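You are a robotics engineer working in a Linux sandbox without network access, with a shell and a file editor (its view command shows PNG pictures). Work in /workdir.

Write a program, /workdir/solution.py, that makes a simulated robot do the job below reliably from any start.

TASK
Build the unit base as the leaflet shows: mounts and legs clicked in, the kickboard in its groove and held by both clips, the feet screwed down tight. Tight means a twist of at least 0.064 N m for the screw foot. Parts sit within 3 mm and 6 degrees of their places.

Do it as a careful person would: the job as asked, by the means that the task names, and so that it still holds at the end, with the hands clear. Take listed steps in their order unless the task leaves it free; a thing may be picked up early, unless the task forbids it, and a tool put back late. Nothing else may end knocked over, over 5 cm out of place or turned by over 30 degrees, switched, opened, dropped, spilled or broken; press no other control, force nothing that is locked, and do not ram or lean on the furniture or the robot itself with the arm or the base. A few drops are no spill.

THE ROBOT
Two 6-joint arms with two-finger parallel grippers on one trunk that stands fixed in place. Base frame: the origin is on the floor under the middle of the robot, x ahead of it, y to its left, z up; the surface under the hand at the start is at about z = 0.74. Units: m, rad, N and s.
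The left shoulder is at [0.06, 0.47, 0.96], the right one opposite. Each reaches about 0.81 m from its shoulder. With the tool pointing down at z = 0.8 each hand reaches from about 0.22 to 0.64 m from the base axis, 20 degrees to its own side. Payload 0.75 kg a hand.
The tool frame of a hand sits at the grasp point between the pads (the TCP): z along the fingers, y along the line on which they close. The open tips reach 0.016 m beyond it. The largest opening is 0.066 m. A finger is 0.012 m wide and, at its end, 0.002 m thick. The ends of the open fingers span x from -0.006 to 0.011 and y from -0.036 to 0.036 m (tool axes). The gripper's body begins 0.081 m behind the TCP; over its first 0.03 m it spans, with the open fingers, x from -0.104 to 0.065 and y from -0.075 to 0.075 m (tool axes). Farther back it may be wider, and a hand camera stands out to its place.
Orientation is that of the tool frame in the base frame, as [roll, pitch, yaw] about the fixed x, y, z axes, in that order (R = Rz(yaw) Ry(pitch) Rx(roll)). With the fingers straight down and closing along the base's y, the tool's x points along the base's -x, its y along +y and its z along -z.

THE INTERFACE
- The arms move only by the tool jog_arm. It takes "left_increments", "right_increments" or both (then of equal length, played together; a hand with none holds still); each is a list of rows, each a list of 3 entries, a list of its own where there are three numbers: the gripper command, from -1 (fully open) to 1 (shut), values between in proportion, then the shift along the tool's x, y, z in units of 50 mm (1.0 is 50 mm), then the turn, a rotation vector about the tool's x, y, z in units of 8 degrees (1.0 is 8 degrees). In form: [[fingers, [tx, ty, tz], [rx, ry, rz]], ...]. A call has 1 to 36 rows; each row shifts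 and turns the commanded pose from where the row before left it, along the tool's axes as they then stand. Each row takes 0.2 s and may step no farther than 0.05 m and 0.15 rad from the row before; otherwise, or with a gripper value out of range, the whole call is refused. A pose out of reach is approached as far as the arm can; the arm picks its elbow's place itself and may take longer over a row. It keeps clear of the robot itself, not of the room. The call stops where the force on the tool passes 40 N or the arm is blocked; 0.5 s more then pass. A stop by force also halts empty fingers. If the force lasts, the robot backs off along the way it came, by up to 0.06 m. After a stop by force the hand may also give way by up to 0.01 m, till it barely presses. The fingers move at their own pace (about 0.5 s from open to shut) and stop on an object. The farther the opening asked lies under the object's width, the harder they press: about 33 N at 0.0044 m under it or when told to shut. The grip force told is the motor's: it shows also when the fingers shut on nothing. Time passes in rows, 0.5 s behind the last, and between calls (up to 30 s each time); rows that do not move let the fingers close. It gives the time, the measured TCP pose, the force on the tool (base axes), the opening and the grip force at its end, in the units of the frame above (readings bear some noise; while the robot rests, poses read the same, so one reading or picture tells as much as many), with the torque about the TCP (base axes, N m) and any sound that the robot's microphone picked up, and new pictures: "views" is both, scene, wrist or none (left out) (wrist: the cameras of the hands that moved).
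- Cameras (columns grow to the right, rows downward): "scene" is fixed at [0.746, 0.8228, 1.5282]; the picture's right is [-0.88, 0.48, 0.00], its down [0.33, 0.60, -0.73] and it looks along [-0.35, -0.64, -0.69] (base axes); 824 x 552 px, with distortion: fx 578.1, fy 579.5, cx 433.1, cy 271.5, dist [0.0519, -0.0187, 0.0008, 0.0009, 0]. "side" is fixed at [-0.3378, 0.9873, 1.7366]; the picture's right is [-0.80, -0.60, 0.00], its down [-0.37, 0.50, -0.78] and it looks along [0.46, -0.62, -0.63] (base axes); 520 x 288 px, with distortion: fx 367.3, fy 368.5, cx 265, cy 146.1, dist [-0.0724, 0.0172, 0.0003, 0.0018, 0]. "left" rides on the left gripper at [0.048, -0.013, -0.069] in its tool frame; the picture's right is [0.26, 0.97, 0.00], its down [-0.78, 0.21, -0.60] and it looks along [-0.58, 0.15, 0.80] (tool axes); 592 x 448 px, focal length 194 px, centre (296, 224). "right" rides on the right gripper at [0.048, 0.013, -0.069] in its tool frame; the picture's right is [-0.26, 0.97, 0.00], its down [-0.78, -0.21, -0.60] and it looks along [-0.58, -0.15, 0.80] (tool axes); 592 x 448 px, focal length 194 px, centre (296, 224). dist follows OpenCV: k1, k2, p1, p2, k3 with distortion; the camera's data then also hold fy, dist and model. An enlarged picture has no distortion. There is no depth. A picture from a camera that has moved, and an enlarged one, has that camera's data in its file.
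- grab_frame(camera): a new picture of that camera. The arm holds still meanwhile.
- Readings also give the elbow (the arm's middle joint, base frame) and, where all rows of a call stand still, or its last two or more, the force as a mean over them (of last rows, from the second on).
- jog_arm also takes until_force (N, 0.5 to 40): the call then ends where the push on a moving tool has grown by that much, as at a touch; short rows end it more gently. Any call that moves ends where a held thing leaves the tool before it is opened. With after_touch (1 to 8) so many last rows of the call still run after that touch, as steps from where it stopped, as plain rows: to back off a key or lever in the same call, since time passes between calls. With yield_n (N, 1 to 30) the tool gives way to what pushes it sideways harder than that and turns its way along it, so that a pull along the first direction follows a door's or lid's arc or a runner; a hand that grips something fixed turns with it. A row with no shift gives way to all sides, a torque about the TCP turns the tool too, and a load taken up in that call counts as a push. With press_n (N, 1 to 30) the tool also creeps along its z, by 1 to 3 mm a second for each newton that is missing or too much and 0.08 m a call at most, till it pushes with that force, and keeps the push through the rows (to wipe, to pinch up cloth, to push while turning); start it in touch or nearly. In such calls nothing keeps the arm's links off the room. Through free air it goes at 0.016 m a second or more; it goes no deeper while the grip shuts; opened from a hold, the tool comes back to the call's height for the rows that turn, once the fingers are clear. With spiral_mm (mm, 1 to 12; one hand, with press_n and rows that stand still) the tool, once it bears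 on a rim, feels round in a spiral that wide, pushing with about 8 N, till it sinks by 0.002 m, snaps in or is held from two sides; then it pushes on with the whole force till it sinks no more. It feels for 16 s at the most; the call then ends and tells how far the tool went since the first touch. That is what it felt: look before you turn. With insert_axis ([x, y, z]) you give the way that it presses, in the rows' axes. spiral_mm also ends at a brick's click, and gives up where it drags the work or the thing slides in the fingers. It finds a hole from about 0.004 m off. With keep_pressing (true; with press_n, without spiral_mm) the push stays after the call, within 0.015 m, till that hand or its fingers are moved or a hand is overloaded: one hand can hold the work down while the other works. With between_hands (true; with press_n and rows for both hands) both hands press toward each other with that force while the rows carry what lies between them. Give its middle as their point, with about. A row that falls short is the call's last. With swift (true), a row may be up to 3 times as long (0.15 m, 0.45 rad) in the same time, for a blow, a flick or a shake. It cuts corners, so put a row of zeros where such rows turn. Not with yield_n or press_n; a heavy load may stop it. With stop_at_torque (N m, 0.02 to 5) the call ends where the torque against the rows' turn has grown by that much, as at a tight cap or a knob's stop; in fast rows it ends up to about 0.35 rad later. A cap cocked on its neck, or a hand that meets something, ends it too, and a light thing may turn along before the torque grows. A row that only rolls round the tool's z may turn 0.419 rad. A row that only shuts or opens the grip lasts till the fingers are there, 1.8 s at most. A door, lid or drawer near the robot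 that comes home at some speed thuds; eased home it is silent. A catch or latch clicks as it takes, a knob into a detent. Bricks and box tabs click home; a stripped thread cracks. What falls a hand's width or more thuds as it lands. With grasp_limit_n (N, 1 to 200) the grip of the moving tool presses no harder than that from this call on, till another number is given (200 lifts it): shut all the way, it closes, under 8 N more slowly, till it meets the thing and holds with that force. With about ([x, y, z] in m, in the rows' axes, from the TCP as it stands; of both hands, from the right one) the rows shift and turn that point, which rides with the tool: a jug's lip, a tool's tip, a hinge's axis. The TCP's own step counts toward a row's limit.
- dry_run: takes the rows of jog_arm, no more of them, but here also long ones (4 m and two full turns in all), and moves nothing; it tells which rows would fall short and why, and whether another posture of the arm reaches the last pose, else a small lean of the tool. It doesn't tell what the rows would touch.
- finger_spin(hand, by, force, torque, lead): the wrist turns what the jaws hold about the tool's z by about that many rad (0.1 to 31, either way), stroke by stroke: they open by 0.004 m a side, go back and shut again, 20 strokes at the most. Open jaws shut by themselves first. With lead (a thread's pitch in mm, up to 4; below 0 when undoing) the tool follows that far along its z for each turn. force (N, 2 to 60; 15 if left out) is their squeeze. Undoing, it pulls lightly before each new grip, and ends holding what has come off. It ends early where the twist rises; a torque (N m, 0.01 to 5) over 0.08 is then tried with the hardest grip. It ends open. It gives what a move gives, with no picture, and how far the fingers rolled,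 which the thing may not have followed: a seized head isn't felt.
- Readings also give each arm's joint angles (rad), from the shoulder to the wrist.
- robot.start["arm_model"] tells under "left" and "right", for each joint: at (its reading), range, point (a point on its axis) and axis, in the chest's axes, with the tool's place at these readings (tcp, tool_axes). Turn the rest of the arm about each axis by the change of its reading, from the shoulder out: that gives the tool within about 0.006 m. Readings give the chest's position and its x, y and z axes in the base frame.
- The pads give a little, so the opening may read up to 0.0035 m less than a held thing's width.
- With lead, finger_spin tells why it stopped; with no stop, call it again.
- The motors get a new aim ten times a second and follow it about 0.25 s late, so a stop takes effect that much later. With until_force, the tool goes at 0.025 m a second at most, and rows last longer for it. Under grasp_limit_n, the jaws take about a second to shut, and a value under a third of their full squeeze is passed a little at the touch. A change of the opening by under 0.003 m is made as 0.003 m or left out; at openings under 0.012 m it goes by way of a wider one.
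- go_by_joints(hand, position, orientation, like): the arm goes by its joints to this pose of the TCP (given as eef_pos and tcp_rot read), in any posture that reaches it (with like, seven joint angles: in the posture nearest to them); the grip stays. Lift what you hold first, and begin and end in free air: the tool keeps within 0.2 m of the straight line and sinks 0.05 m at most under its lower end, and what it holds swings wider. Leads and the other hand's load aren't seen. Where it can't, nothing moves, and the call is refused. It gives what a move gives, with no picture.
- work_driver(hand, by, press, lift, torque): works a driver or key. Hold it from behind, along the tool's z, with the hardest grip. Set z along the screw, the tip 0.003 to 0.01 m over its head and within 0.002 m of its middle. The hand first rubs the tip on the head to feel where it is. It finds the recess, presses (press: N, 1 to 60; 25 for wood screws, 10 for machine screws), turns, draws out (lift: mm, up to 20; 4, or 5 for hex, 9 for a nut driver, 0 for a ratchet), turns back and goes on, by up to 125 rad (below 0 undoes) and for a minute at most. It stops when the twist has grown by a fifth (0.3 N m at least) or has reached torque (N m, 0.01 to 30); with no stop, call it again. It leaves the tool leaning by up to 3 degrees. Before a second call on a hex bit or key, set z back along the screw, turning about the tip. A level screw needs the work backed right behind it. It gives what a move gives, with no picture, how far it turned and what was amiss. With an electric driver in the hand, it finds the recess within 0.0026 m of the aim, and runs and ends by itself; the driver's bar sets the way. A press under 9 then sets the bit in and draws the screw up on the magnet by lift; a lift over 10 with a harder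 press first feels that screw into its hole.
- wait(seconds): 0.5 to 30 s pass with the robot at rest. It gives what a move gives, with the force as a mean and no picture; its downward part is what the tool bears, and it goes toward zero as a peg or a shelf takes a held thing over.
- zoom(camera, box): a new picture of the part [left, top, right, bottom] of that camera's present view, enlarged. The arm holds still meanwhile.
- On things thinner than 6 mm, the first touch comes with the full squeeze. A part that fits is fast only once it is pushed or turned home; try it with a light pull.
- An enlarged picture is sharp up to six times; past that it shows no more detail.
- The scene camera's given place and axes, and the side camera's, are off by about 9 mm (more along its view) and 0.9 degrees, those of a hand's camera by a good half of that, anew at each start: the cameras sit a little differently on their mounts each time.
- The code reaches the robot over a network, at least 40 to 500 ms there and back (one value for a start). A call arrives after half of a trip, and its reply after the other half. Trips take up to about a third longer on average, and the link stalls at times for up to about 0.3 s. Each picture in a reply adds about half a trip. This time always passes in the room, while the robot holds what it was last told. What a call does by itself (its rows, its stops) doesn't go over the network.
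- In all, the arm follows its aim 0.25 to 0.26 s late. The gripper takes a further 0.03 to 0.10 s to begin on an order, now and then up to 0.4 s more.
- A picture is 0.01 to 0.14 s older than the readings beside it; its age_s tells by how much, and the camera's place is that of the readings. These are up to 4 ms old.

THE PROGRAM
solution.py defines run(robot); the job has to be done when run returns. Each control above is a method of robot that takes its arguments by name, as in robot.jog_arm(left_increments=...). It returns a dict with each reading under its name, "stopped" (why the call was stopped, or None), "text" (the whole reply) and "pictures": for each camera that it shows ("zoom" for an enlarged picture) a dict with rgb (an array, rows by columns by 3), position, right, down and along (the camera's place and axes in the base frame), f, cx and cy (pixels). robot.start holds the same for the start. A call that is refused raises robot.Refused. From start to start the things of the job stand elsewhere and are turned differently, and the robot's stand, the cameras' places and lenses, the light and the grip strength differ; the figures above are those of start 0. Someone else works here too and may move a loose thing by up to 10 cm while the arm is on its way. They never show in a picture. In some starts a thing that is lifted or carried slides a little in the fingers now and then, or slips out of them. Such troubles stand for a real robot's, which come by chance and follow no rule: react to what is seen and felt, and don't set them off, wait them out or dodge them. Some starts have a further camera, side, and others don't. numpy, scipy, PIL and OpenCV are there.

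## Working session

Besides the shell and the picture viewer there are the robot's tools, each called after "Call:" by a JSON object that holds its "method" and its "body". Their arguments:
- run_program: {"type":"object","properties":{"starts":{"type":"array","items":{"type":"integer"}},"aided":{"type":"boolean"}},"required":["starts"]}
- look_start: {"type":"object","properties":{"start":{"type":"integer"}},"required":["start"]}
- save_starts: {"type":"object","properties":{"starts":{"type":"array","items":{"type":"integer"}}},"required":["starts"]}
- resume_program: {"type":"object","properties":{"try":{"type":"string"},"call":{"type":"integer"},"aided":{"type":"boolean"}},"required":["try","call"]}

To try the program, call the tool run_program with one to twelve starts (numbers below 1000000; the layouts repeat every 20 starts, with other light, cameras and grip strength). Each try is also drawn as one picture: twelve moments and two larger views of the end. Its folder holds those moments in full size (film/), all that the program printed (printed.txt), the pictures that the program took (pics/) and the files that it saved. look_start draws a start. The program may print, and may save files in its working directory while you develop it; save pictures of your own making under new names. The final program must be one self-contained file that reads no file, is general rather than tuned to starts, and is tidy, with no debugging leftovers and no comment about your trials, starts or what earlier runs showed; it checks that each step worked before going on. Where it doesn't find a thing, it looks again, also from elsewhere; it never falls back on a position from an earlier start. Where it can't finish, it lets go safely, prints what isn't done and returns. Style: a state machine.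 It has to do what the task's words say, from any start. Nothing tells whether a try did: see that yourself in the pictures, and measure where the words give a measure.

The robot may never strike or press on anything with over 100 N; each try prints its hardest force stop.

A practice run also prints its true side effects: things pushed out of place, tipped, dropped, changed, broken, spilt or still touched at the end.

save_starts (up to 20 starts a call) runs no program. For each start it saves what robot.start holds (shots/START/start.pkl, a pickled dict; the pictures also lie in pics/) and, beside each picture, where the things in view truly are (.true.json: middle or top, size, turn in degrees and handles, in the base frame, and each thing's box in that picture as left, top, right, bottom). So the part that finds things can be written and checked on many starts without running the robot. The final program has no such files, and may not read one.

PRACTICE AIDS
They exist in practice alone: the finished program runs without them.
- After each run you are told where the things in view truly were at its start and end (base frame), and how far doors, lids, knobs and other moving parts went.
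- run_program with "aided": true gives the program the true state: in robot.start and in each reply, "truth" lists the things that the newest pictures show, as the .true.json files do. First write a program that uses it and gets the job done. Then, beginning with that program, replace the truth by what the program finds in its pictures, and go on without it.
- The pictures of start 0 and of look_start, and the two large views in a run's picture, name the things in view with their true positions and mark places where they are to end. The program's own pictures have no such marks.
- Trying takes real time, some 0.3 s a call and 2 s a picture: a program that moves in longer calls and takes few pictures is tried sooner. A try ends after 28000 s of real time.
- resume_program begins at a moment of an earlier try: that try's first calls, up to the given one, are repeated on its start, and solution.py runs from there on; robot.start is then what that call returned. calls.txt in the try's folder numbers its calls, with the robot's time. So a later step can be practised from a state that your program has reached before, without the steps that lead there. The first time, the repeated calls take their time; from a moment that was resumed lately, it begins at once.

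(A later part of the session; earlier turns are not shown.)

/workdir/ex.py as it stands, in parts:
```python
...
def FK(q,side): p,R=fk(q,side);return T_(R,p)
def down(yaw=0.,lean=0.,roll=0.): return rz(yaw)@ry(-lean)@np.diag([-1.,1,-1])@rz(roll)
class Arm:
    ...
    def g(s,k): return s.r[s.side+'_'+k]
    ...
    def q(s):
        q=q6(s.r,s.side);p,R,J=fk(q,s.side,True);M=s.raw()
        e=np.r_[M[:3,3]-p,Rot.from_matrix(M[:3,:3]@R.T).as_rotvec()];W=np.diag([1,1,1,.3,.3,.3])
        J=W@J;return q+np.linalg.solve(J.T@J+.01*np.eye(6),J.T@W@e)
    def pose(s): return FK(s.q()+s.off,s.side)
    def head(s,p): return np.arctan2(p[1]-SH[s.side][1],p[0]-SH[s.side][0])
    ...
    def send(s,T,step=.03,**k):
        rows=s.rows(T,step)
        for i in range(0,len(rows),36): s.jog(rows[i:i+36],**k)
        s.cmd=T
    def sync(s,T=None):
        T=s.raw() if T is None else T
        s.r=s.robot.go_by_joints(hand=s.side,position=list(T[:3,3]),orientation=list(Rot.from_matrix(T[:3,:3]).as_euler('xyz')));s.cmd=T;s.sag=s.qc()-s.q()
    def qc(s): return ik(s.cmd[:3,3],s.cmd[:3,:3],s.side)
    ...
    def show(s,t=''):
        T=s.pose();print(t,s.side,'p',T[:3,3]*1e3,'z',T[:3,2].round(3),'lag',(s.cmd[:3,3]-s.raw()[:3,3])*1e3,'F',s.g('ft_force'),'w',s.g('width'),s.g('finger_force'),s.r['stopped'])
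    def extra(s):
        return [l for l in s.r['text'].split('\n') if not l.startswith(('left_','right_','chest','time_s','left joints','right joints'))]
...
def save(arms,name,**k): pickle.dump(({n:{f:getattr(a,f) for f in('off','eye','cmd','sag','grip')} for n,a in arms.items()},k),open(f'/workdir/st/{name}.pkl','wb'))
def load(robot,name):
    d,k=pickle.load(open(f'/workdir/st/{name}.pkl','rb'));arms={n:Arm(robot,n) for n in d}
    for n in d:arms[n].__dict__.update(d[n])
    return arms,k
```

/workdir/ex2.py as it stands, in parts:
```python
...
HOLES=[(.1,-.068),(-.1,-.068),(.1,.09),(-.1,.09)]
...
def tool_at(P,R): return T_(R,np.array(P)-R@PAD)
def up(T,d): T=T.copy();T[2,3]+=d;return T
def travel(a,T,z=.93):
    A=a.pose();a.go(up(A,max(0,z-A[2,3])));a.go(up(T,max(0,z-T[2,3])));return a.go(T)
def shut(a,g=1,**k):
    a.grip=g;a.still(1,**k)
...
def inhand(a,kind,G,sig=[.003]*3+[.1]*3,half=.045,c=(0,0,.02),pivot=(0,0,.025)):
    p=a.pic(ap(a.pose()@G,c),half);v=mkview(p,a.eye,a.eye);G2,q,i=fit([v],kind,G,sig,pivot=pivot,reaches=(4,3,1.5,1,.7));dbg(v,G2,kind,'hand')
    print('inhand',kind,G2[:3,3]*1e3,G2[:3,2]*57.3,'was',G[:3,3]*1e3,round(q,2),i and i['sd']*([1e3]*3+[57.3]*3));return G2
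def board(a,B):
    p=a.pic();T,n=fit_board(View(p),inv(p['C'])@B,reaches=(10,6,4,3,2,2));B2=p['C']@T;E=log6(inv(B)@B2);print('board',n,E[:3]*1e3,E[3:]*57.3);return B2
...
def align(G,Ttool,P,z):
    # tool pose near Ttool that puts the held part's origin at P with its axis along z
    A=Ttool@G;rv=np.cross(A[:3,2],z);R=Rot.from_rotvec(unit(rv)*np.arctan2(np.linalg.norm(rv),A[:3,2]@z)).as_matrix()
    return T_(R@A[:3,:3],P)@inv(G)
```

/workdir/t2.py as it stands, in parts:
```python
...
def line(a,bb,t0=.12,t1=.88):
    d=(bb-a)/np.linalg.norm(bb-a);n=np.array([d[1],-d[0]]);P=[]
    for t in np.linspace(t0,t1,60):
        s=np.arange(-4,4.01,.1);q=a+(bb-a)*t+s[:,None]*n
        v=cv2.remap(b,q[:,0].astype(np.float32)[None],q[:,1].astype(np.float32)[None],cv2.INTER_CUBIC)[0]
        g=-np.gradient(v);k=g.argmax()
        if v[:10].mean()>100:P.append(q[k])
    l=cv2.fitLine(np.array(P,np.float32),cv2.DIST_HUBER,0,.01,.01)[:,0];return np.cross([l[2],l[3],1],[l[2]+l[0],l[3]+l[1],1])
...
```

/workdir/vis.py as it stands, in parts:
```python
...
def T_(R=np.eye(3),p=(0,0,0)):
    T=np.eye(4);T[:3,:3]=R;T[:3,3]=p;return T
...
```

Call:
{"method": "resume_program", "body": {"try": "runs/006_start0", "call": 64}}

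```text
start 0: the program ran to its end; ended at 117 s after 46 calls; force stops 0; side effects: none; picture: runs/009_start0/film.png
truly, at the start (base frame, m): unit floor middle [0.391, 0.105, 0.749], turned -90.0 degrees; kickboard middle [0.398, 0.316, 0.789], turned 178.0 degrees; kickboard clip middle [0.386, 0.453, 0.748], turned -15.0 degrees; kickboard clip middle [0.259, 0.396, 0.748], turned 172.0 degrees; leg mount middle [0.365, 0.593, 0.757], turned 29.0 degrees; unit leg middle [0.261, -0.11, 0.758], turned -125.0 degrees; screw foot middle [0.609, -0.205, 0.758], turned 141.0 degrees; leg mount middle [0.478, 0.414, 0.764], turned -92.0 degrees; unit leg middle [0.366, -0.128, 0.782], turned -105.0 degrees; screw foot middle [0.519, -0.376, 0.758], turned 63.0 degrees; leg mount middle [0.567, 0.496, 0.764], turned -92.0 degrees; unit leg middle [0.467, -0.109, 0.758], turned -126.0 degrees; screw foot middle [0.301, -0.334, 0.758], turned -62.0 degrees; leg mount middle [0.564, 0.41, 0.764], turned -92.0 degrees; unit leg middle [0.586, -0.113, 0.758], turned 15.0 degrees; screw foot middle [0.294, -0.255, 0.758], turned -175.0 degrees
truly, at the end (base frame, m): unit floor middle [0.391, 0.105, 0.749], turned -90.0 degrees; kickboard middle [0.398, 0.316, 0.789], turned 178.0 degrees; kickboard clip middle [0.386, 0.453, 0.748], turned -15.0 degrees; kickboard clip middle [0.259, 0.396, 0.748], turned 172.0 degrees; leg mount middle [0.328, 0.195, 0.776], turned -38.0 degrees; unit leg middle [0.261, -0.11, 0.758], turned -125.0 degrees; screw foot middle [0.609, -0.205, 0.758], turned 141.0 degrees; leg mount middle [0.478, 0.414, 0.764], turned -92.0 degrees; unit leg middle [0.366, -0.128, 0.782], turned -105.0 degrees; screw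 foot middle [0.519, -0.376, 0.758], turned 63.0 degrees; leg mount middle [0.567, 0.496, 0.764], turned -92.0 degrees; unit leg middle [0.467, -0.109, 0.758], turned -126.0 degrees; screw foot middle [0.301, -0.334, 0.758], turned -62.0 degrees; leg mount middle [0.564, 0.41, 0.764], turned -92.0 degrees; unit leg middle [0.586, -0.113, 0.758], turned 15.0 degrees; screw foot middle [0.294, -0.255, 0.758], turned -175.0 degrees
 0.64 2.56]
inhand mount [ 3.11 -0.29 30.53] [ -1.07   0.75 -57.29] was [ 3.87 -0.6  30.55] 1.0 [0.17 0.21 0.11 1.11 0.87 2.38]
hole [0.32 0.2  0.76]
board 226 [-0.72  0.78  0.23] [0.09 0.07 0.12]
inhand mount [ 2.94 -0.15 30.56] [ -0.51   0.18 -57.3 ] was [ 3.11 -0.29 30.53] 1.0 [0.18 0.23 0.11 1.18 0.94 2.39]
board 222 [ 0.09 -0.11  0.2 ] [-0.03 -0.03  0.01]
  rel [ 1.06 -1.33  3.62] [ 0.3   0.15 57.3 ]
down left p [327.9  196.65 793.08] z [ 0.03 -0.02 -1.  ] lag [ 2.61 -4.28  4.63] F [0.1, 0.8, 0.4] w 0.0404 33.2 None
  rel [5.51 2.98 4.03] [-0.74 -0.91 57.29]
[]
down left p [328.64 195.73 789.75] z [ 0.03 -0.02 -1.  ] lag [ 1.81 -3.38 -0.07] F [-2.1, 4.1, 11.7] w 0.0404 32.4 None
  rel [6.53 3.8  0.7 ] [-0.93 -1.06 57.28]
[]
down left p [329.51 195.19 789.95] z [ 0.03 -0.02 -1.  ] lag [ 0.91 -2.88 -8.27] F [-7.0, 8.3, 29.6] w 0.0404 32.7 None
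  rel [7.19 4.77 0.88] [-1.15 -1.25 57.27]
[]
board 234 [-0.44  0.7  -0.12] [-0.    0.05  0.04]
  rel [7.59 4.13 0.92] [-1.2  -1.25 57.27]
press 10 left p [329.26 195.17 790.08] z [ 0.03 -0.02 -1.  ] lag [ 1.21 -2.88 -8.37] F [-2.5, 3.7, 10.2] w 0.0404 32.7 None
    []
  rel [7.21 4.5  1.01] [-1.15 -1.23 57.28]
inhand mount [ 3.12 -0.05 30.56] [ -1.01  -0.23 -57.29] was [ 2.94 -0.15 30.56] 0.99 [0.18 0.23 0.11 1.26 0.94 2.46]
board 232 [-0.33  0.47  0.15] [ 0.07 -0.02  0.  ]
  rel [7.34 3.98 0.95] [-0.49 -1.1  57.29]
press 20 left p [329.49 195.02 789.95] z [ 0.03 -0.02 -1.  ] lag [ 0.91 -2.68 -8.27] F [-4.2, 6.4, 21.9] w 0.0404 33.0 None
    []
  rel [7.17 4.7  0.87] [-0.52 -1.19 57.29]
inhand mount [ 3.16 -0.08 30.56] [ -1.09  -0.09 -57.29] was [ 3.12 -0.05 30.56] 0.99 [0.18 0.23 0.11 1.27 0.92 2.47]
board 233 [-0.41  0.56 -0.09] [0.02 0.05 0.01]
  rel [7.56 4.11 0.9 ] [-0.62 -1.02 57.29]
press 30 left p [330.18 193.88 789.8 ] z [ 0.04 -0.03 -1.  ] lag [ 0.21 -1.58 -8.07] F [-7.8, 9.3, 34.5] w 0.0404 33.8 None
    []
  rel [8.46 5.47 0.7 ] [-0.87 -1.29 57.28]
inhand mount [ 3.22 -0.1  30.55] [ -1.26   0.01 -57.29] was [ 3.16 -0.08 30.56] 0.99 [0.18 0.23 0.11 1.27 0.91 2.45]
board 232 [-0.15  0.54 -0.26] [-0.01 -0.03  0.02]
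  rel [8.56 4.91 1.  ] [-0.78 -1.11 57.28]
after left p [330.18 193.88 789.8 ] z [ 0.04 -0.03 -1.  ] lag [ 0.21 -1.58 -8.07] F [-8.2, 8.5, 34.8] w 0.0404 33.3 None
open left p [330.37 194.7  776.04] z [ 0.03 -0.02 -1.  ] lag [ 0.01 -2.48  5.63] F [0.9, 0.5, 2.8] w 0.066 0.1 None
up left p [324.78 200.1  813.98] z [ 0.01 -0.   -1.  ] lag [ 5.81 -7.48 17.63] F [-0.4, 1.1, -3.7] w 0.066 0.0 None
```

```bash
cd /workdir
cat > solution.py <<'E'
import sys; sys.path.insert(0,'/workdir')
from ex import *
def run(robot):
    a=Arm(robot,'left');a.sync(T_(down(-.6,.1),[.43,.15,.87]));q0=a.qc();D=[]
    for j in (1,2,3,0):
        for c in np.r_[1:21,19:-21:-1,-19:1]*(2 if j<3 else 1):
            d=np.zeros(6);d[j]=c*1e-3;a.send(FK(q0+d,'left'));D.append(np.r_[d,q6(a.r,'left')-q0,a.q()-q0,a.g('ft_force')])
    np.save('/workdir/st/steps.npy',D)
E
cat > plot.py <<'E'
import numpy as np,cv2
def plot(series,w=900,h=170,title=''):
    im=np.full((h,w,3),255,np.uint8);lo=min(np.min(s) for s in series);hi=max(np.max(s) for s in series)+1e-9
    for s,c in zip(series,[(0,0,0),(0,0,220),(220,0,0),(0,150,0),(0,150,200),(200,0,200)]):
        P=np.c_[np.linspace(5,w-5,len(s)),h-5-(np.array(s)-lo)/(hi-lo)*(h-10)];cv2.polylines(im,[(P*16).astype(np.int32)],False,c,1,cv2.LINE_AA,4)
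    cv2.putText(im,f'{title} {lo:.1f}..{hi:.1f}',(5,12),0,.45,(0,0,0));cv2.line(im,(0,h-1),(w,h-1),(150,150,150));return im
E
```

```text
(no output)
```

Call:
{"method": "run_program", "body": {"starts": [0]}}

```text
start 0: the program ran to its end; ended at 247 s after 321 calls; force stops 0; side effects: none; picture: runs/010_start0/film.png
truly, at the start (base frame, m): unit floor middle [0.391, 0.105, 0.749], turned -90.0 degrees; kickboard middle [0.398, 0.316, 0.789], turned 178.0 degrees; kickboard clip middle [0.386, 0.453, 0.748], turned -15.0 degrees; kickboard clip middle [0.259, 0.396, 0.748], turned 172.0 degrees; leg mount middle [0.365, 0.593, 0.757], turned 29.0 degrees; unit leg middle [0.261, -0.11, 0.758], turned -125.0 degrees; screw foot middle [0.609, -0.205, 0.758], turned 141.0 degrees; leg mount middle [0.478, 0.414, 0.764], turned -92.0 degrees; unit leg middle [0.366, -0.128, 0.782], turned -105.0 degrees; screw foot middle [0.519, -0.376, 0.758], turned 63.0 degrees; leg mount middle [0.567, 0.496, 0.764], turned -92.0 degrees; unit leg middle [0.467, -0.109, 0.758], turned -126.0 degrees; screw foot middle [0.301, -0.334, 0.758], turned -62.0 degrees; leg mount middle [0.564, 0.41, 0.764], turned -92.0 degrees; unit leg middle [0.586, -0.113, 0.758], turned 15.0 degrees; screw foot middle [0.294, -0.255, 0.758], turned -175.0 degrees
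truly, at the end (base frame, m): unit floor middle [0.391, 0.105, 0.749], turned -90.0 degrees; kickboard middle [0.398, 0.316, 0.789], turned 178.0 degrees; kickboard clip middle [0.386, 0.453, 0.748], turned -15.0 degrees; kickboard clip middle [0.259, 0.396, 0.748], turned 172.0 degrees; leg mount middle [0.365, 0.593, 0.757], turned 29.0 degrees; unit leg middle [0.261, -0.11, 0.758], turned -125.0 degrees; screw foot middle [0.609, -0.205, 0.758], turned 141.0 degrees; leg mount middle [0.478, 0.414, 0.764], turned -92.0 degrees; unit leg middle [0.366, -0.128, 0.782], turned -105.0 degrees; screw foot middle [0.519, -0.376, 0.758], turned 63.0 degrees; leg mount middle [0.567, 0.496, 0.764], turned -92.0 degrees; unit leg middle [0.467, -0.109, 0.758], turned -126.0 degrees; screw foot middle [0.301, -0.334, 0.758], turned -62.0 degrees; leg mount middle [0.564, 0.41, 0.764], turned -92.0 degrees; unit leg middle [0.586, -0.113, 0.758], turned 15.0 degrees; screw foot middle [0.294, -0.255, 0.758], turned -175.0 degrees
```

```bash
cd /workdir; python3 -c "
from plot import *
D=np.load('st/steps.npy')*1e3
cv2.imwrite('v/a.png',np.vstack([plot([D[:,j],D[:,6+j]],1300,160,'j%d'%j) for j in range(6)]))"
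```

```text
(no output)
```

View /workdir/v/a.png

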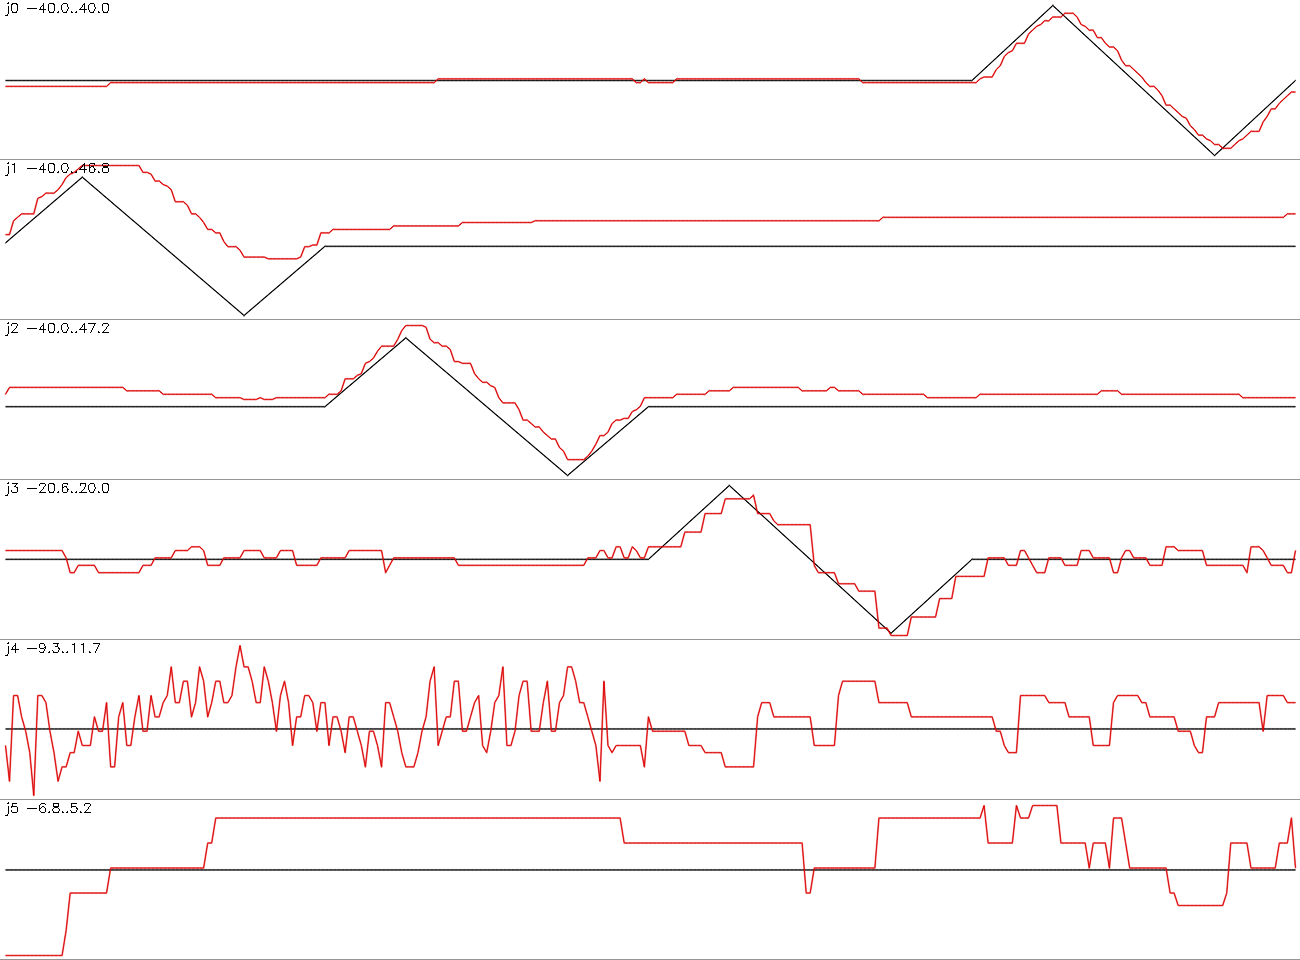

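```bash
cd /workdir
cat >> ex2.py <<'E'
def play(a,cmds,**k):
    rows=[]
    for T in cmds:rows+=a.rows(T);a.cmd=T
    for i in range(0,len(rows),36):a.jog(rows[i:i+36],**k)
def wiggle(a):
    q0=a.qc();lag=[];c=0
    for t in(.04,0,.04,0,.04,0):
        play(a,[FK(q0+x*np.array([1,1,-1,1,1,1]),a.side) for x in np.linspace(c,t,6)[1:]]);c=t;lag.append(a.qc()-a.q())
    lag=np.array(lag);a.fr=np.maximum((lag[::2].mean(0)-lag[1::2].mean(0))/2*[1,1,-1,1,1,1],0);a.sag=lag.mean(0);print('fr',a.fr*1e3,'sag',a.sag*1e3)
def line(a,T,step=.002,**k):
    A=a.pose();q=a.q();rv=Rot.from_matrix(A[:3,:3].T@T[:3,:3]).as_rotvec();d=T[:3,3]-A[:3,3]
    n=int(max(2,np.ceil(np.linalg.norm(d)/step),np.ceil(np.linalg.norm(rv)/(step*6))))
    Q=[q]+[ik(A[:3,3]+d*t,A[:3,:3]@Rot.from_rotvec(rv*t).as_matrix(),a.side)-a.off for t in np.arange(1,n+1)/n]
    lag=np.clip(a.qc()-q,a.sag-a.fr,a.sag+a.fr);cmds=[];pos=q.copy()
    for i in range(1,n+1):
        s=np.clip((Q[i]-Q[i-1])*n/.002,-1,1);lag=np.where(abs(s)>.3,a.sag+a.fr*s,lag)
        if i==1:cmds.append(FK(q+a.sag+.85*(lag-a.sag),a.side))
        cmds.append(FK(Q[i]+lag,a.side))
    play(a,cmds,**k);a.lastlag=lag
def learn(a,q0):
    q=a.q();lag=a.qc()-q;mv=q-q0
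    a.sag=np.where(abs(mv)>.003,a.sag+.6*(lag-a.fr*np.sign(mv)-a.sag),np.clip(a.sag,lag-a.fr,lag+a.fr));a.sag[3:]*=.5
def fine(a,T,tol=.0007,tries=8,point=(0,0,0),step=.004):
    out=[]
    for i in range(tries):
        q0=a.q();line(a,T,step);learn(a,q0);e=ap(a.pose(),point)-ap(T,point);out.append(np.linalg.norm(e)*1e3)
        if np.linalg.norm(e*[1,1,.6])<tol:break
    print('fine',np.array(out))
def push_cmd(a,q,F,K,point):
    p,R,J=fk(q+a.off,a.side,True);tau=J.T@np.r_[F,np.cross(R@point,F)]
    return FK(q+a.sag+tau/K+a.fr*np.tanh(tau/K/.002),a.side),tau
E
cat > solution.py <<'E'
import sys; sys.path.insert(0,'/workdir')
from ex2 import *
def run(robot):
    arms,k=load(robot,'c0');L,R=arms.values();L.sync();R.sync();B=k['B']
    a=R;wiggle(a);shut(a);rng=np.random.default_rng(0);D=[];K=np.array([100,500,450,30,80,30.])
    for P,lean,roll in(((.30,.0,.758),0,0),((.47,.02,.758),.6,0),((.33,-.01,.758),.1,1.)):
        Rt=down(a.head(P),lean,roll);T=T_(Rt,np.array(P)-Rt[:,2]*.0155);travel(a,up(T,.02),.9);fine(a,up(T,.006))
        line(a,up(T,-.002));a.show('touch');q=a.q()
        for F in((0,0,-10),(0,0,-20),(0,0,-30),(6,0,-25),(-6,0,-25),(0,6,-25),(0,-6,-25)):
            C,tau=push_cmd(a,q,np.array(F,float),K,np.array([.003,0,.0155]));play(a,[C,C,C]);qq=a.q();J=fk(qq+a.off,a.side,True)[2]
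            tm=-J.T@np.r_[a.g('ft_force'),a.g('wrist_torque')];print(F,a.g('ft_force'),'tau',tm[:5],'lag',((a.qc()-qq-a.sag)*1e3)[:5].round(0),a.r['stopped'] or '')
        play(a,[FK(a.q()+a.sag,a.side)]);a.go(up(a.pose(),.03))
    travel(a,T_(down(),[.33,-.47,1.]));shut(a,-1)
    a=L;wiggle(a)
    M=T_(p=(.37,.59,.741));Rt=down(a.head(M[:3,3]))
    travel(a,up(tool_at(ap(M,(0,0,.026)),Rt),.035))
    fine(a,tool_at(ap(M,(0,0,.026)),Rt),.001);shut(a);G=inv(a.pose())@M
    a.go(up(a.pose(),.05));G=inhand(a,'mount',G)
    H=ap(B,(*HOLES[1],0))
    T=align(G,T_(down(a.head(H)+.0),H),H+[0,0,.005],B[:3,2]);travel(a,up(T,.02),.92)
    fine(a,T,.001);B=board(a,B)
    H=ap(B,(*HOLES[1],0));T=align(G,a.pose(),H+[0,0,.003],B[:3,2]);fine(a,T,point=G[:3,3])
    rel=lambda B:print('  rel',(ap(inv(B)@a.pose()@G,(0,0,0))-(*HOLES[1],0))*1e3,(inv(B)@a.pose()@G)[:3,2]*57.3,a.g('ft_force'),a.extra())
    rel(B)
    line(a,up(T,-.007));rel(B)
    line(a,up(T,-.014));rel(B)
    for f in(10,20,30):
        C,_=push_cmd(a,a.q(),np.array([0,0,-f]),K,G[:3,3]);play(a,[C,C,C]);rel(B)
    rel(board(a,B))
    play(a,[FK(a.q()+a.sag,a.side)]);shut(a,-1);line(a,up(a.pose(),.04),.005);a.show('up')
    a.sync();save(arms,'m1',B=B,fr={n:arms[n].fr for n in arms})
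E
```

```text
(no output)
```

Call:
{"method": "resume_program", "body": {"try": "runs/006_start0", "call": 64}}

```text
start 0: the program ran to its end; ended at 217 s after 103 calls; force stops 0; side effects: none; picture: runs/011_start0/film.png
truly, at the start (base frame, m): unit floor middle [0.391, 0.105, 0.749], turned -90.0 degrees; kickboard middle [0.398, 0.316, 0.789], turned 178.0 degrees; kickboard clip middle [0.386, 0.453, 0.748], turned -15.0 degrees; kickboard clip middle [0.259, 0.396, 0.748], turned 172.0 degrees; leg mount middle [0.365, 0.593, 0.757], turned 29.0 degrees; unit leg middle [0.261, -0.11, 0.758], turned -125.0 degrees; screw foot middle [0.609, -0.205, 0.758], turned 141.0 degrees; leg mount middle [0.478, 0.414, 0.764], turned -92.0 degrees; unit leg middle [0.366, -0.128, 0.782], turned -105.0 degrees; screw foot middle [0.519, -0.376, 0.758], turned 63.0 degrees; leg mount middle [0.567, 0.496, 0.764], turned -92.0 degrees; unit leg middle [0.467, -0.109, 0.758], turned -126.0 degrees; screw foot middle [0.301, -0.334, 0.758], turned -62.0 degrees; leg mount middle [0.564, 0.41, 0.764], turned -92.0 degrees; unit leg middle [0.586, -0.113, 0.758], turned 15.0 degrees; screw foot middle [0.294, -0.255, 0.758], turned -175.0 degrees
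truly, at the end (base frame, m): unit floor middle [0.391, 0.105, 0.749], turned -90.0 degrees; kickboard middle [0.398, 0.316, 0.789], turned 178.0 degrees; kickboard clip middle [0.386, 0.453, 0.748], turned -15.0 degrees; kickboard clip middle [0.259, 0.396, 0.748], turned 172.0 degrees; leg mount middle [0.323, 0.204, 0.766], turned -37.0 degrees; unit leg middle [0.261, -0.11, 0.758], turned -125.0 degrees; screw foot middle [0.609, -0.205, 0.758], turned 141.0 degrees; leg mount middle [0.478, 0.414, 0.764], turned -92.0 degrees; unit leg middle [0.366, -0.128, 0.782], turned -105.0 degrees; screw foot middle [0.519, -0.376, 0.758], turned 63.0 degrees; leg mount middle [0.567, 0.496, 0.764], turned -92.0 degrees; unit leg middle [0.467, -0.109, 0.758], turned -126.0 degrees; screw foot middle [0.301, -0.334, 0.758], turned -62.0 degrees; leg mount middle [0.564, 0.41, 0.764], turned -92.0 degrees; unit leg middle [0.586, -0.113, 0.758], turned 15.0 degrees; screw foot middle [0.294, -0.255, 0.758], turned -175.0 degrees
91 777.06] z [ 0.37  0.44 -0.82] lag [4.94 1.43 1.38] F [-6.4, -8.5, 10.6] w 0.0 25.3 None
(0, 0, -10) [0.9, 1.4, 8.6] tau [-0.09  6.02  3.95 -0.02  1.53] lag [ 1. 21. 18. -7. 19.] 
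(0, 0, -20) [3.7, 2.7, 13.6] tau [0.69 9.65 6.65 0.04 2.51] lag [ 0. 34. 29. -1. 28.] 
(0, 0, -30) [6.9, 8.6, 18.2] tau [-0.11 13.57 10.29 -0.1   3.91] lag [ 1. 47. 38. -4. 39.] 
(6, 0, -25) [0.8, 7.8, 15.7] tau [-2.71 11.02  7.76 -0.52  2.75] lag [-36.  39.  31. -20.  22.] 
(-6, 0, -25) [10.1, 6.0, 16.3] tau [ 2.52 12.56  9.8   0.35  3.89] lag [37. 42. 37. 10. 40.] 
(0, 6, -25) [5.2, -0.3, 16.8] tau [ 2.62 11.19  7.13  0.41  2.42] lag [32. 39. 31.  5. 19.] 
(0, -6, -25) [2.1, 9.1, 16.6] tau [-2.6  12.4   9.16 -0.47  3.64] lag [-32.  43.  36. -13.  39.] 
fine [2.77 2.36 3.54 3.52 1.05 1.96 0.76]
touch right p [329.03 -12.14 774.6 ] z [ 0.05  0.09 -0.99] lag [3.34 2.21 0.9 ] F [-2.3, -4.8, 8.1] w 0.0 26.2 None
(0, 0, -10) [2.9, 5.8, 10.5] tau [-0.25  6.62  5.05 -0.13  1.35] lag [-0. 21. 13. -0. 10.] 
(0, 0, -20) [-0.1, 1.5, 11.5] tau [-0.42  6.46  3.74 -0.22  0.61] lag [ 0. 31. 19. -4. 12.] 
(0, 0, -30) [1.8, 2.7, 17.9] tau [ 0.17 10.04  6.04 -0.11  0.95] lag [ 0. 42. 25. -5. 14.] 
(6, 0, -25) [-4.5, 5.3, 17.8] tau [-3.41  9.59  5.45 -1.37  0.54] lag [-36.  35.  19. -27.   0.] 
(-6, 0, -25) [9.2, 3.6, 15.3] tau [3.25 9.54 6.97 0.94 1.84] lag [38. 37. 24. 19. 22.] 
(0, 6, -25) [2.1, -4.4, 19.3] tau [ 2.18  9.5   4.12  0.51 -0.39] lag [27. 34. 18.  6. -7.] 
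(0, -6, -25) [-0.1, 8.3, 15.0] tau [-2.12  9.43  6.82 -1.    1.87] lag [-24.  39.  26. -18.  26.] 
fr [4.86 7.48 9.21 2.67 3.76 4.35] sag [  1.7   -8.1  -10.08  -2.3   -0.29   2.37]
fine [1.25 1.2  1.04]
inhand mount [ 3.28 -0.28 30.66] [ -1.06   0.63 -57.29] was [ 3.48 -0.4  31.12] 0.98 [0.17 0.22 0.11 1.14 0.86 2.35]
fine [0.64]
board 225 [-1.04  1.19  0.3 ] [0.13 0.03 0.18]
fine [1.41 2.37 1.94 2.38 0.85]
  rel [-0.35  0.25  3.73] [ 0.22  0.21 57.3 ] [-1.6, 1.6, -2.1] []
  rel [-0.27 -0.51 -3.93] [ 0.01  0.02 57.3 ] [1.1, -0.7, 2.9] []
  rel [-0.21 -0.13 -8.57] [ 0.03 -0.08 57.3 ] [0.1, 0.0, 5.9] []
  rel [-0.19 -0.18 -8.95] [-0.08 -0.04 57.3 ] [2.8, -3.4, 9.6] []
  rel [-0.47 -0.28 -9.24] [-0.27 -0.16 57.3 ] [2.0, -1.4, 11.3] []
  rel [-0.54 -0.18 -9.35] [-0.27 -0.17 57.3 ] [5.4, -4.3, 17.6] []
board 198 [-0.22  0.01  0.02] [ 0.    0.05 -0.04]
  rel [-0.26 -0.25 -9.46] [-0.32 -0.17 57.3 ] [5.4, -4.3, 17.6] []
up left p [325.42 202.28 818.19] z [ 0.02 -0.01 -1.  ] lag [ 6.23 -4.6  12.82] F [0.3, -0.6, -3.8] w 0.066 0.1 None
```

```bash
cd /workdir; head -c 2300 runs/011_start0/printed.txt
```

```text
fr [6.92 8.54 9.54 3.02 3.56 7.26] sag [  1.5   -9.9  -10.31  -2.69   0.7    2.62]
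fine [0.6]
touch right p [299.95   1.43 774.18] z [ 0.    0.01 -1.  ] lag [1.04 8.2  7.56] F [-4.6, -8.6, 3.2] w 0.0 26.2 None
(0, 0, -10) [2.1, 3.7, 10.3] tau [0.12 6.1  4.04 0.   0.72] lag [ 0. 18. 17. -0. -2.] 
(0, 0, -20) [-0.4, -0.6, 13.1] tau [-0.05  6.83  3.27 -0.02 -0.09] lag [-0. 32. 17.  1.  5.] 
(0, 0, -30) [0.0, -0.5, 17.7] tau [ 0.18  9.26  4.53  0.04 -0.08] lag [ 0. 42. 23. -1.  4.] 
(6, 0, -25) [-4.3, 5.5, 17.3] tau [-3.24  9.33  5.25 -1.35  0.27] lag [-39.  37.  15. -24.  -3.] 
(-6, 0, -25) [8.3, 3.7, 15.0] tau [2.94 9.3  6.47 1.18 1.51] lag [35. 38. 20. 28. 15.] 
(0, 6, -25) [3.4, -3.1, 18.6] tau [ 2.3   9.21  4.13  0.82 -0.6 ] lag [ 22.  36.  12.  11. -11.] 
(0, -6, -25) [-1.5, 5.9, 13.5] tau [-1.87  8.16  5.33 -0.99  1.11] lag [-25.  40.  22. -18.  21.] 
fine [1.44 1.52 1.   1.02 0.97 1.04 0.88 0.76]
touch right p [466.56  15.91 777.06] z [ 0.37  0.44 -0.82] lag [4.94 1.43 1.38] F [-6.4, -8.5, 10.6] w 0.0 25.3 None
(0, 0, -10) [0.9, 1.4, 8.6] tau [-0.09  6.02  3.95 -0.02  1.53] lag [ 1. 21. 18. -7. 19.] 
(0, 0, -20) [3.7, 2.7, 13.6] tau [0.69 9.65 6.65 0.04 2.51] lag [ 0. 34. 29. -1. 28.] 
(0, 0, -30) [6.9, 8.6, 18.2] tau [-0.11 13.57 10.29 -0.1   3.91] lag [ 1. 47. 38. -4. 39.] 
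(6, 0, -25) [0.8, 7.8, 15.7] tau [-2.71 11.02  7.76 -0.52  2.75] lag [-36.  39.  31. -20.  22.] 
(-6, 0, -25) [10.1, 6.0, 16.3] tau [ 2.52 12.56  9.8   0.35  3.89] lag [37. 42. 37. 10. 40.] 
(0, 6, -25) [5.2, -0.3, 16.8] tau [ 2.62 11.19  7.13  0.41  2.42] lag [32. 39. 31.  5. 19.] 
(0, -6, -25) [2.1, 9.1, 16.6] tau [-2.6  12.4   9.16 -0.47  3.64] lag [-32.  43.  36. -13.  39.] 
fine [2.77 2.36 3.54 3.52 1.05 1.96 0.76]
touch right p [329.03 -12.14 774.6 ] z [ 0.05  0.09 -0.99] lag [3.34 2.21 0.9 ] F [-2.3, -4.8, 8.1] w 0.0 26.2 None
(0, 0, -10) [2.9, 5.8, 10.5] tau [-0.25  6.62  5.05 -0.13  1.35] lag [-0. 21. 13. -0. 10.] 
(0, 0, -20) [-0.1, 1.5, 11.5] tau [-0.42  6.46  3.74 -0.22  0.61] lag [ 0. 31. 19. -4. 12.] 
(0, 0, -30) [1.8, 2.7, 17.9] tau [ 0.17 10.04  6.04 -0.11  0.95] lag [ 0. 42. 25. -5. 14.] 
(6, 0, -25) [-4.5, 5.3, 17.8] tau [-3.41  9.59  5.45 -1.37  0.54] lag [-36.  35.  19. -27.   0.] 
(-6, 0, -25) [9.2, 3.6, 15.3] tau [3.25 9.54 6.97 0.94 1.84] lag [38. 37. 24. 19. 22
```

```bash
cd /workdir
tail -3 runs/011_start0/calls.txt
cat >> ex2.py <<'E'
K=np.array([100,300,300,50,100,50.])
def sounds(a): return [l for l in a.extra()]
def push(a,forces,point,rel=None):
    for f in forces:
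        C,_=push_cmd(a,a.q(),np.array([0,0,-f]),K,point);play(a,[C,C,C]);print('  push',f,ap(a.pose(),point)*1e3,a.g('ft_force'),a.r['stopped'] or '',a.extra())
        if a.r['stopped']:a.sync();break
        if a.extra():break
def relax(a): play(a,[FK(a.q()+a.sag,a.side)]*2)
def restore(robot,name):
    arms,k=load(robot,name)
    for n in arms:arms[n].fr=k['fr'][n]
    return arms,k
def store(arms,name,**k): save(arms,name,fr={n:arms[n].fr for n in arms},**k)
E
cat > solution.py <<'E'
import sys; sys.path.insert(0,'/workdir')
from ex2 import *
def run(robot):
    arms,k=restore(robot,'m1');L,R=arms.values();B=k['B'];a=L
    M=B@T_(p=(*HOLES[1],-.0095));Rt=down(a.head(M[:3,3]))
    fine(a,tool_at(ap(M,(0,0,.026)),Rt),.001);shut(a);G=inv(a.pose())@M
    push(a,(15,20,25,30,35),G[:3,3]);relax(a);B=board(a,B)
    T=a.pose();print(T[:3,3])
    T2=T_(p=(.065,0,0))@T;line(a,T2,.004);a.show('drag');B=board(a,T_(p=(.065,0,0))@B)
    T=a.pose();T2=T_(rz(.15)@T[:3,:3],T[:3,3]);line(a,T2,.004);a.show('turn');B=board(a,B)
    line(a,up(a.pose(),.02),.002);a.show('lift');print(a.extra());B=board(a,B)
    line(a,T2,.002);relax(a)
    shut(a,-1);line(a,up(a.pose(),.04),.005)
    for side,arm in arms.items():
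      for z,lean in((.79,0),(.87,0),(.79,.6)):
        for r in np.arange(.55,.75,.005):
            T=T_(down(0,lean),SH[side]*[1,1,0]+[r,0,z]);t=robot.dry_run(**{side+'_increments':arm.rows(T,.1,.4)})['text']
            if 'short' in t:q=ik(T[:3,3]-[.005,0,0],T[:3,:3],side);print(z,lean,r,q,t[-100:]);break
      break
E
```

```text
165 213.9 s jog_arm
166 216.5 s jog_arm
167 217.3 s go_by_joints
```

Call:
{"method": "resume_program", "body": {"try": "runs/011_start0", "call": 167}}

```text
start 0: the program ran to its end; ended at 251 s after 79 calls; force stops 0; side effects: none; picture: runs/012_start0/film.png
truly, at the start (base frame, m): unit floor middle [0.391, 0.105, 0.749], turned -90.0 degrees; kickboard middle [0.398, 0.316, 0.789], turned 178.0 degrees; kickboard clip middle [0.386, 0.453, 0.748], turned -15.0 degrees; kickboard clip middle [0.259, 0.396, 0.748], turned 172.0 degrees; leg mount middle [0.365, 0.593, 0.757], turned 29.0 degrees; unit leg middle [0.261, -0.11, 0.758], turned -125.0 degrees; screw foot middle [0.609, -0.205, 0.758], turned 141.0 degrees; leg mount middle [0.478, 0.414, 0.764], turned -92.0 degrees; unit leg middle [0.366, -0.128, 0.782], turned -105.0 degrees; screw foot middle [0.519, -0.376, 0.758], turned 63.0 degrees; leg mount middle [0.567, 0.496, 0.764], turned -92.0 degrees; unit leg middle [0.467, -0.109, 0.758], turned -126.0 degrees; screw foot middle [0.301, -0.334, 0.758], turned -62.0 degrees; leg mount middle [0.564, 0.41, 0.764], turned -92.0 degrees; unit leg middle [0.586, -0.113, 0.758], turned 15.0 degrees; screw foot middle [0.294, -0.255, 0.758], turned -175.0 degrees
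truly, at the end (base frame, m): unit floor middle [0.443, 0.101, 0.749], turned -90.0 degrees; kickboard middle [0.398, 0.316, 0.789], turned 178.0 degrees; kickboard clip middle [0.386, 0.453, 0.748], turned -15.0 degrees; kickboard clip middle [0.259, 0.396, 0.748], turned 172.0 degrees; leg mount middle [0.374, 0.2, 0.765], turned -37.0 degrees; unit leg middle [0.261, -0.11, 0.758], turned -125.0 degrees; screw foot middle [0.609, -0.205, 0.758], turned 141.0 degrees; leg mount middle [0.478, 0.414, 0.764], turned -92.0 degrees; unit leg middle [0.366, -0.128, 0.782], turned -105.0 degrees; screw foot middle [0.519, -0.376, 0.758], turned 63.0 degrees; leg mount middle [0.567, 0.496, 0.764], turned -92.0 degrees; unit leg middle [0.467, -0.109, 0.758], turned -126.0 degrees; screw foot middle [0.301, -0.334, 0.758], turned -62.0 degrees; leg mount middle [0.564, 0.41, 0.764], turned -92.0 degrees; unit leg middle [0.586, -0.113, 0.758], turned 15.0 degrees; screw foot middle [0.294, -0.255, 0.758], turned -175.0 degrees
fine [4.29 2.22 2.6  1.75 2.14 3.15 0.71]
  push 15 [324.32 204.44 748.53] [2.1, -2.4, 15.7]  []
  push 20 [324.02 204.26 747.57] [1.8, -2.0, 21.0]  ['heard: snap']
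board 202 [ 0.15 -0.2   0.02] [-0.05  0.01  0.05]
[0.33 0.2  0.78]
drag left p [381.58 195.24 779.06] z [-0.01  0.01 -1.  ] lag [15.47  4.14  5.95] F [-10.6, 3.6, 4.9] w 0.0404 32.9 None
board 92 [ 0.22 -9.54  4.2 ] [-1.62 -0.06 -1.65]
turn left p [380.55 194.33 778.82] z [-0.01  0.01 -1.  ] lag [ 8.49 -3.02  6.29] F [-5.2, 3.9, 6.3] w 0.0408 32.7 None
board 203 [ 8.69  0.34 -4.19] [1.58 0.03 1.5 ]
lift left p [376.75 197.04 786.24] z [-0.03  0.03 -1.  ] lag [11.59 -6.96 25.03] F [2.1, -1.8, -12.2] w 0.0408 33.0 None
[]
board 209 [-3.31 -3.89  4.8 ] [-0.92  0.9   0.18]
0.79 0 0.6050000000000001 [0.   1.2  0.46 0.   1.49 0.  ] the last pose from here; it does with the tool turned by [0.0, -0.262, 0.0] rad about the base axes)
0.87 0 0.6000000000000001 [0.   1.14 0.3  0.   1.7  0.  ] the last pose from here; it does with the tool turned by [0.0, -0.262, 0.0] rad about the base axes)
0.79 0.6 0.7150000000000002 [0.   1.22 0.53 0.   0.79 0.  ] the last pose from here; it does with the tool turned by [0.0, -0.524, 0.0] rad about the base axes)
```

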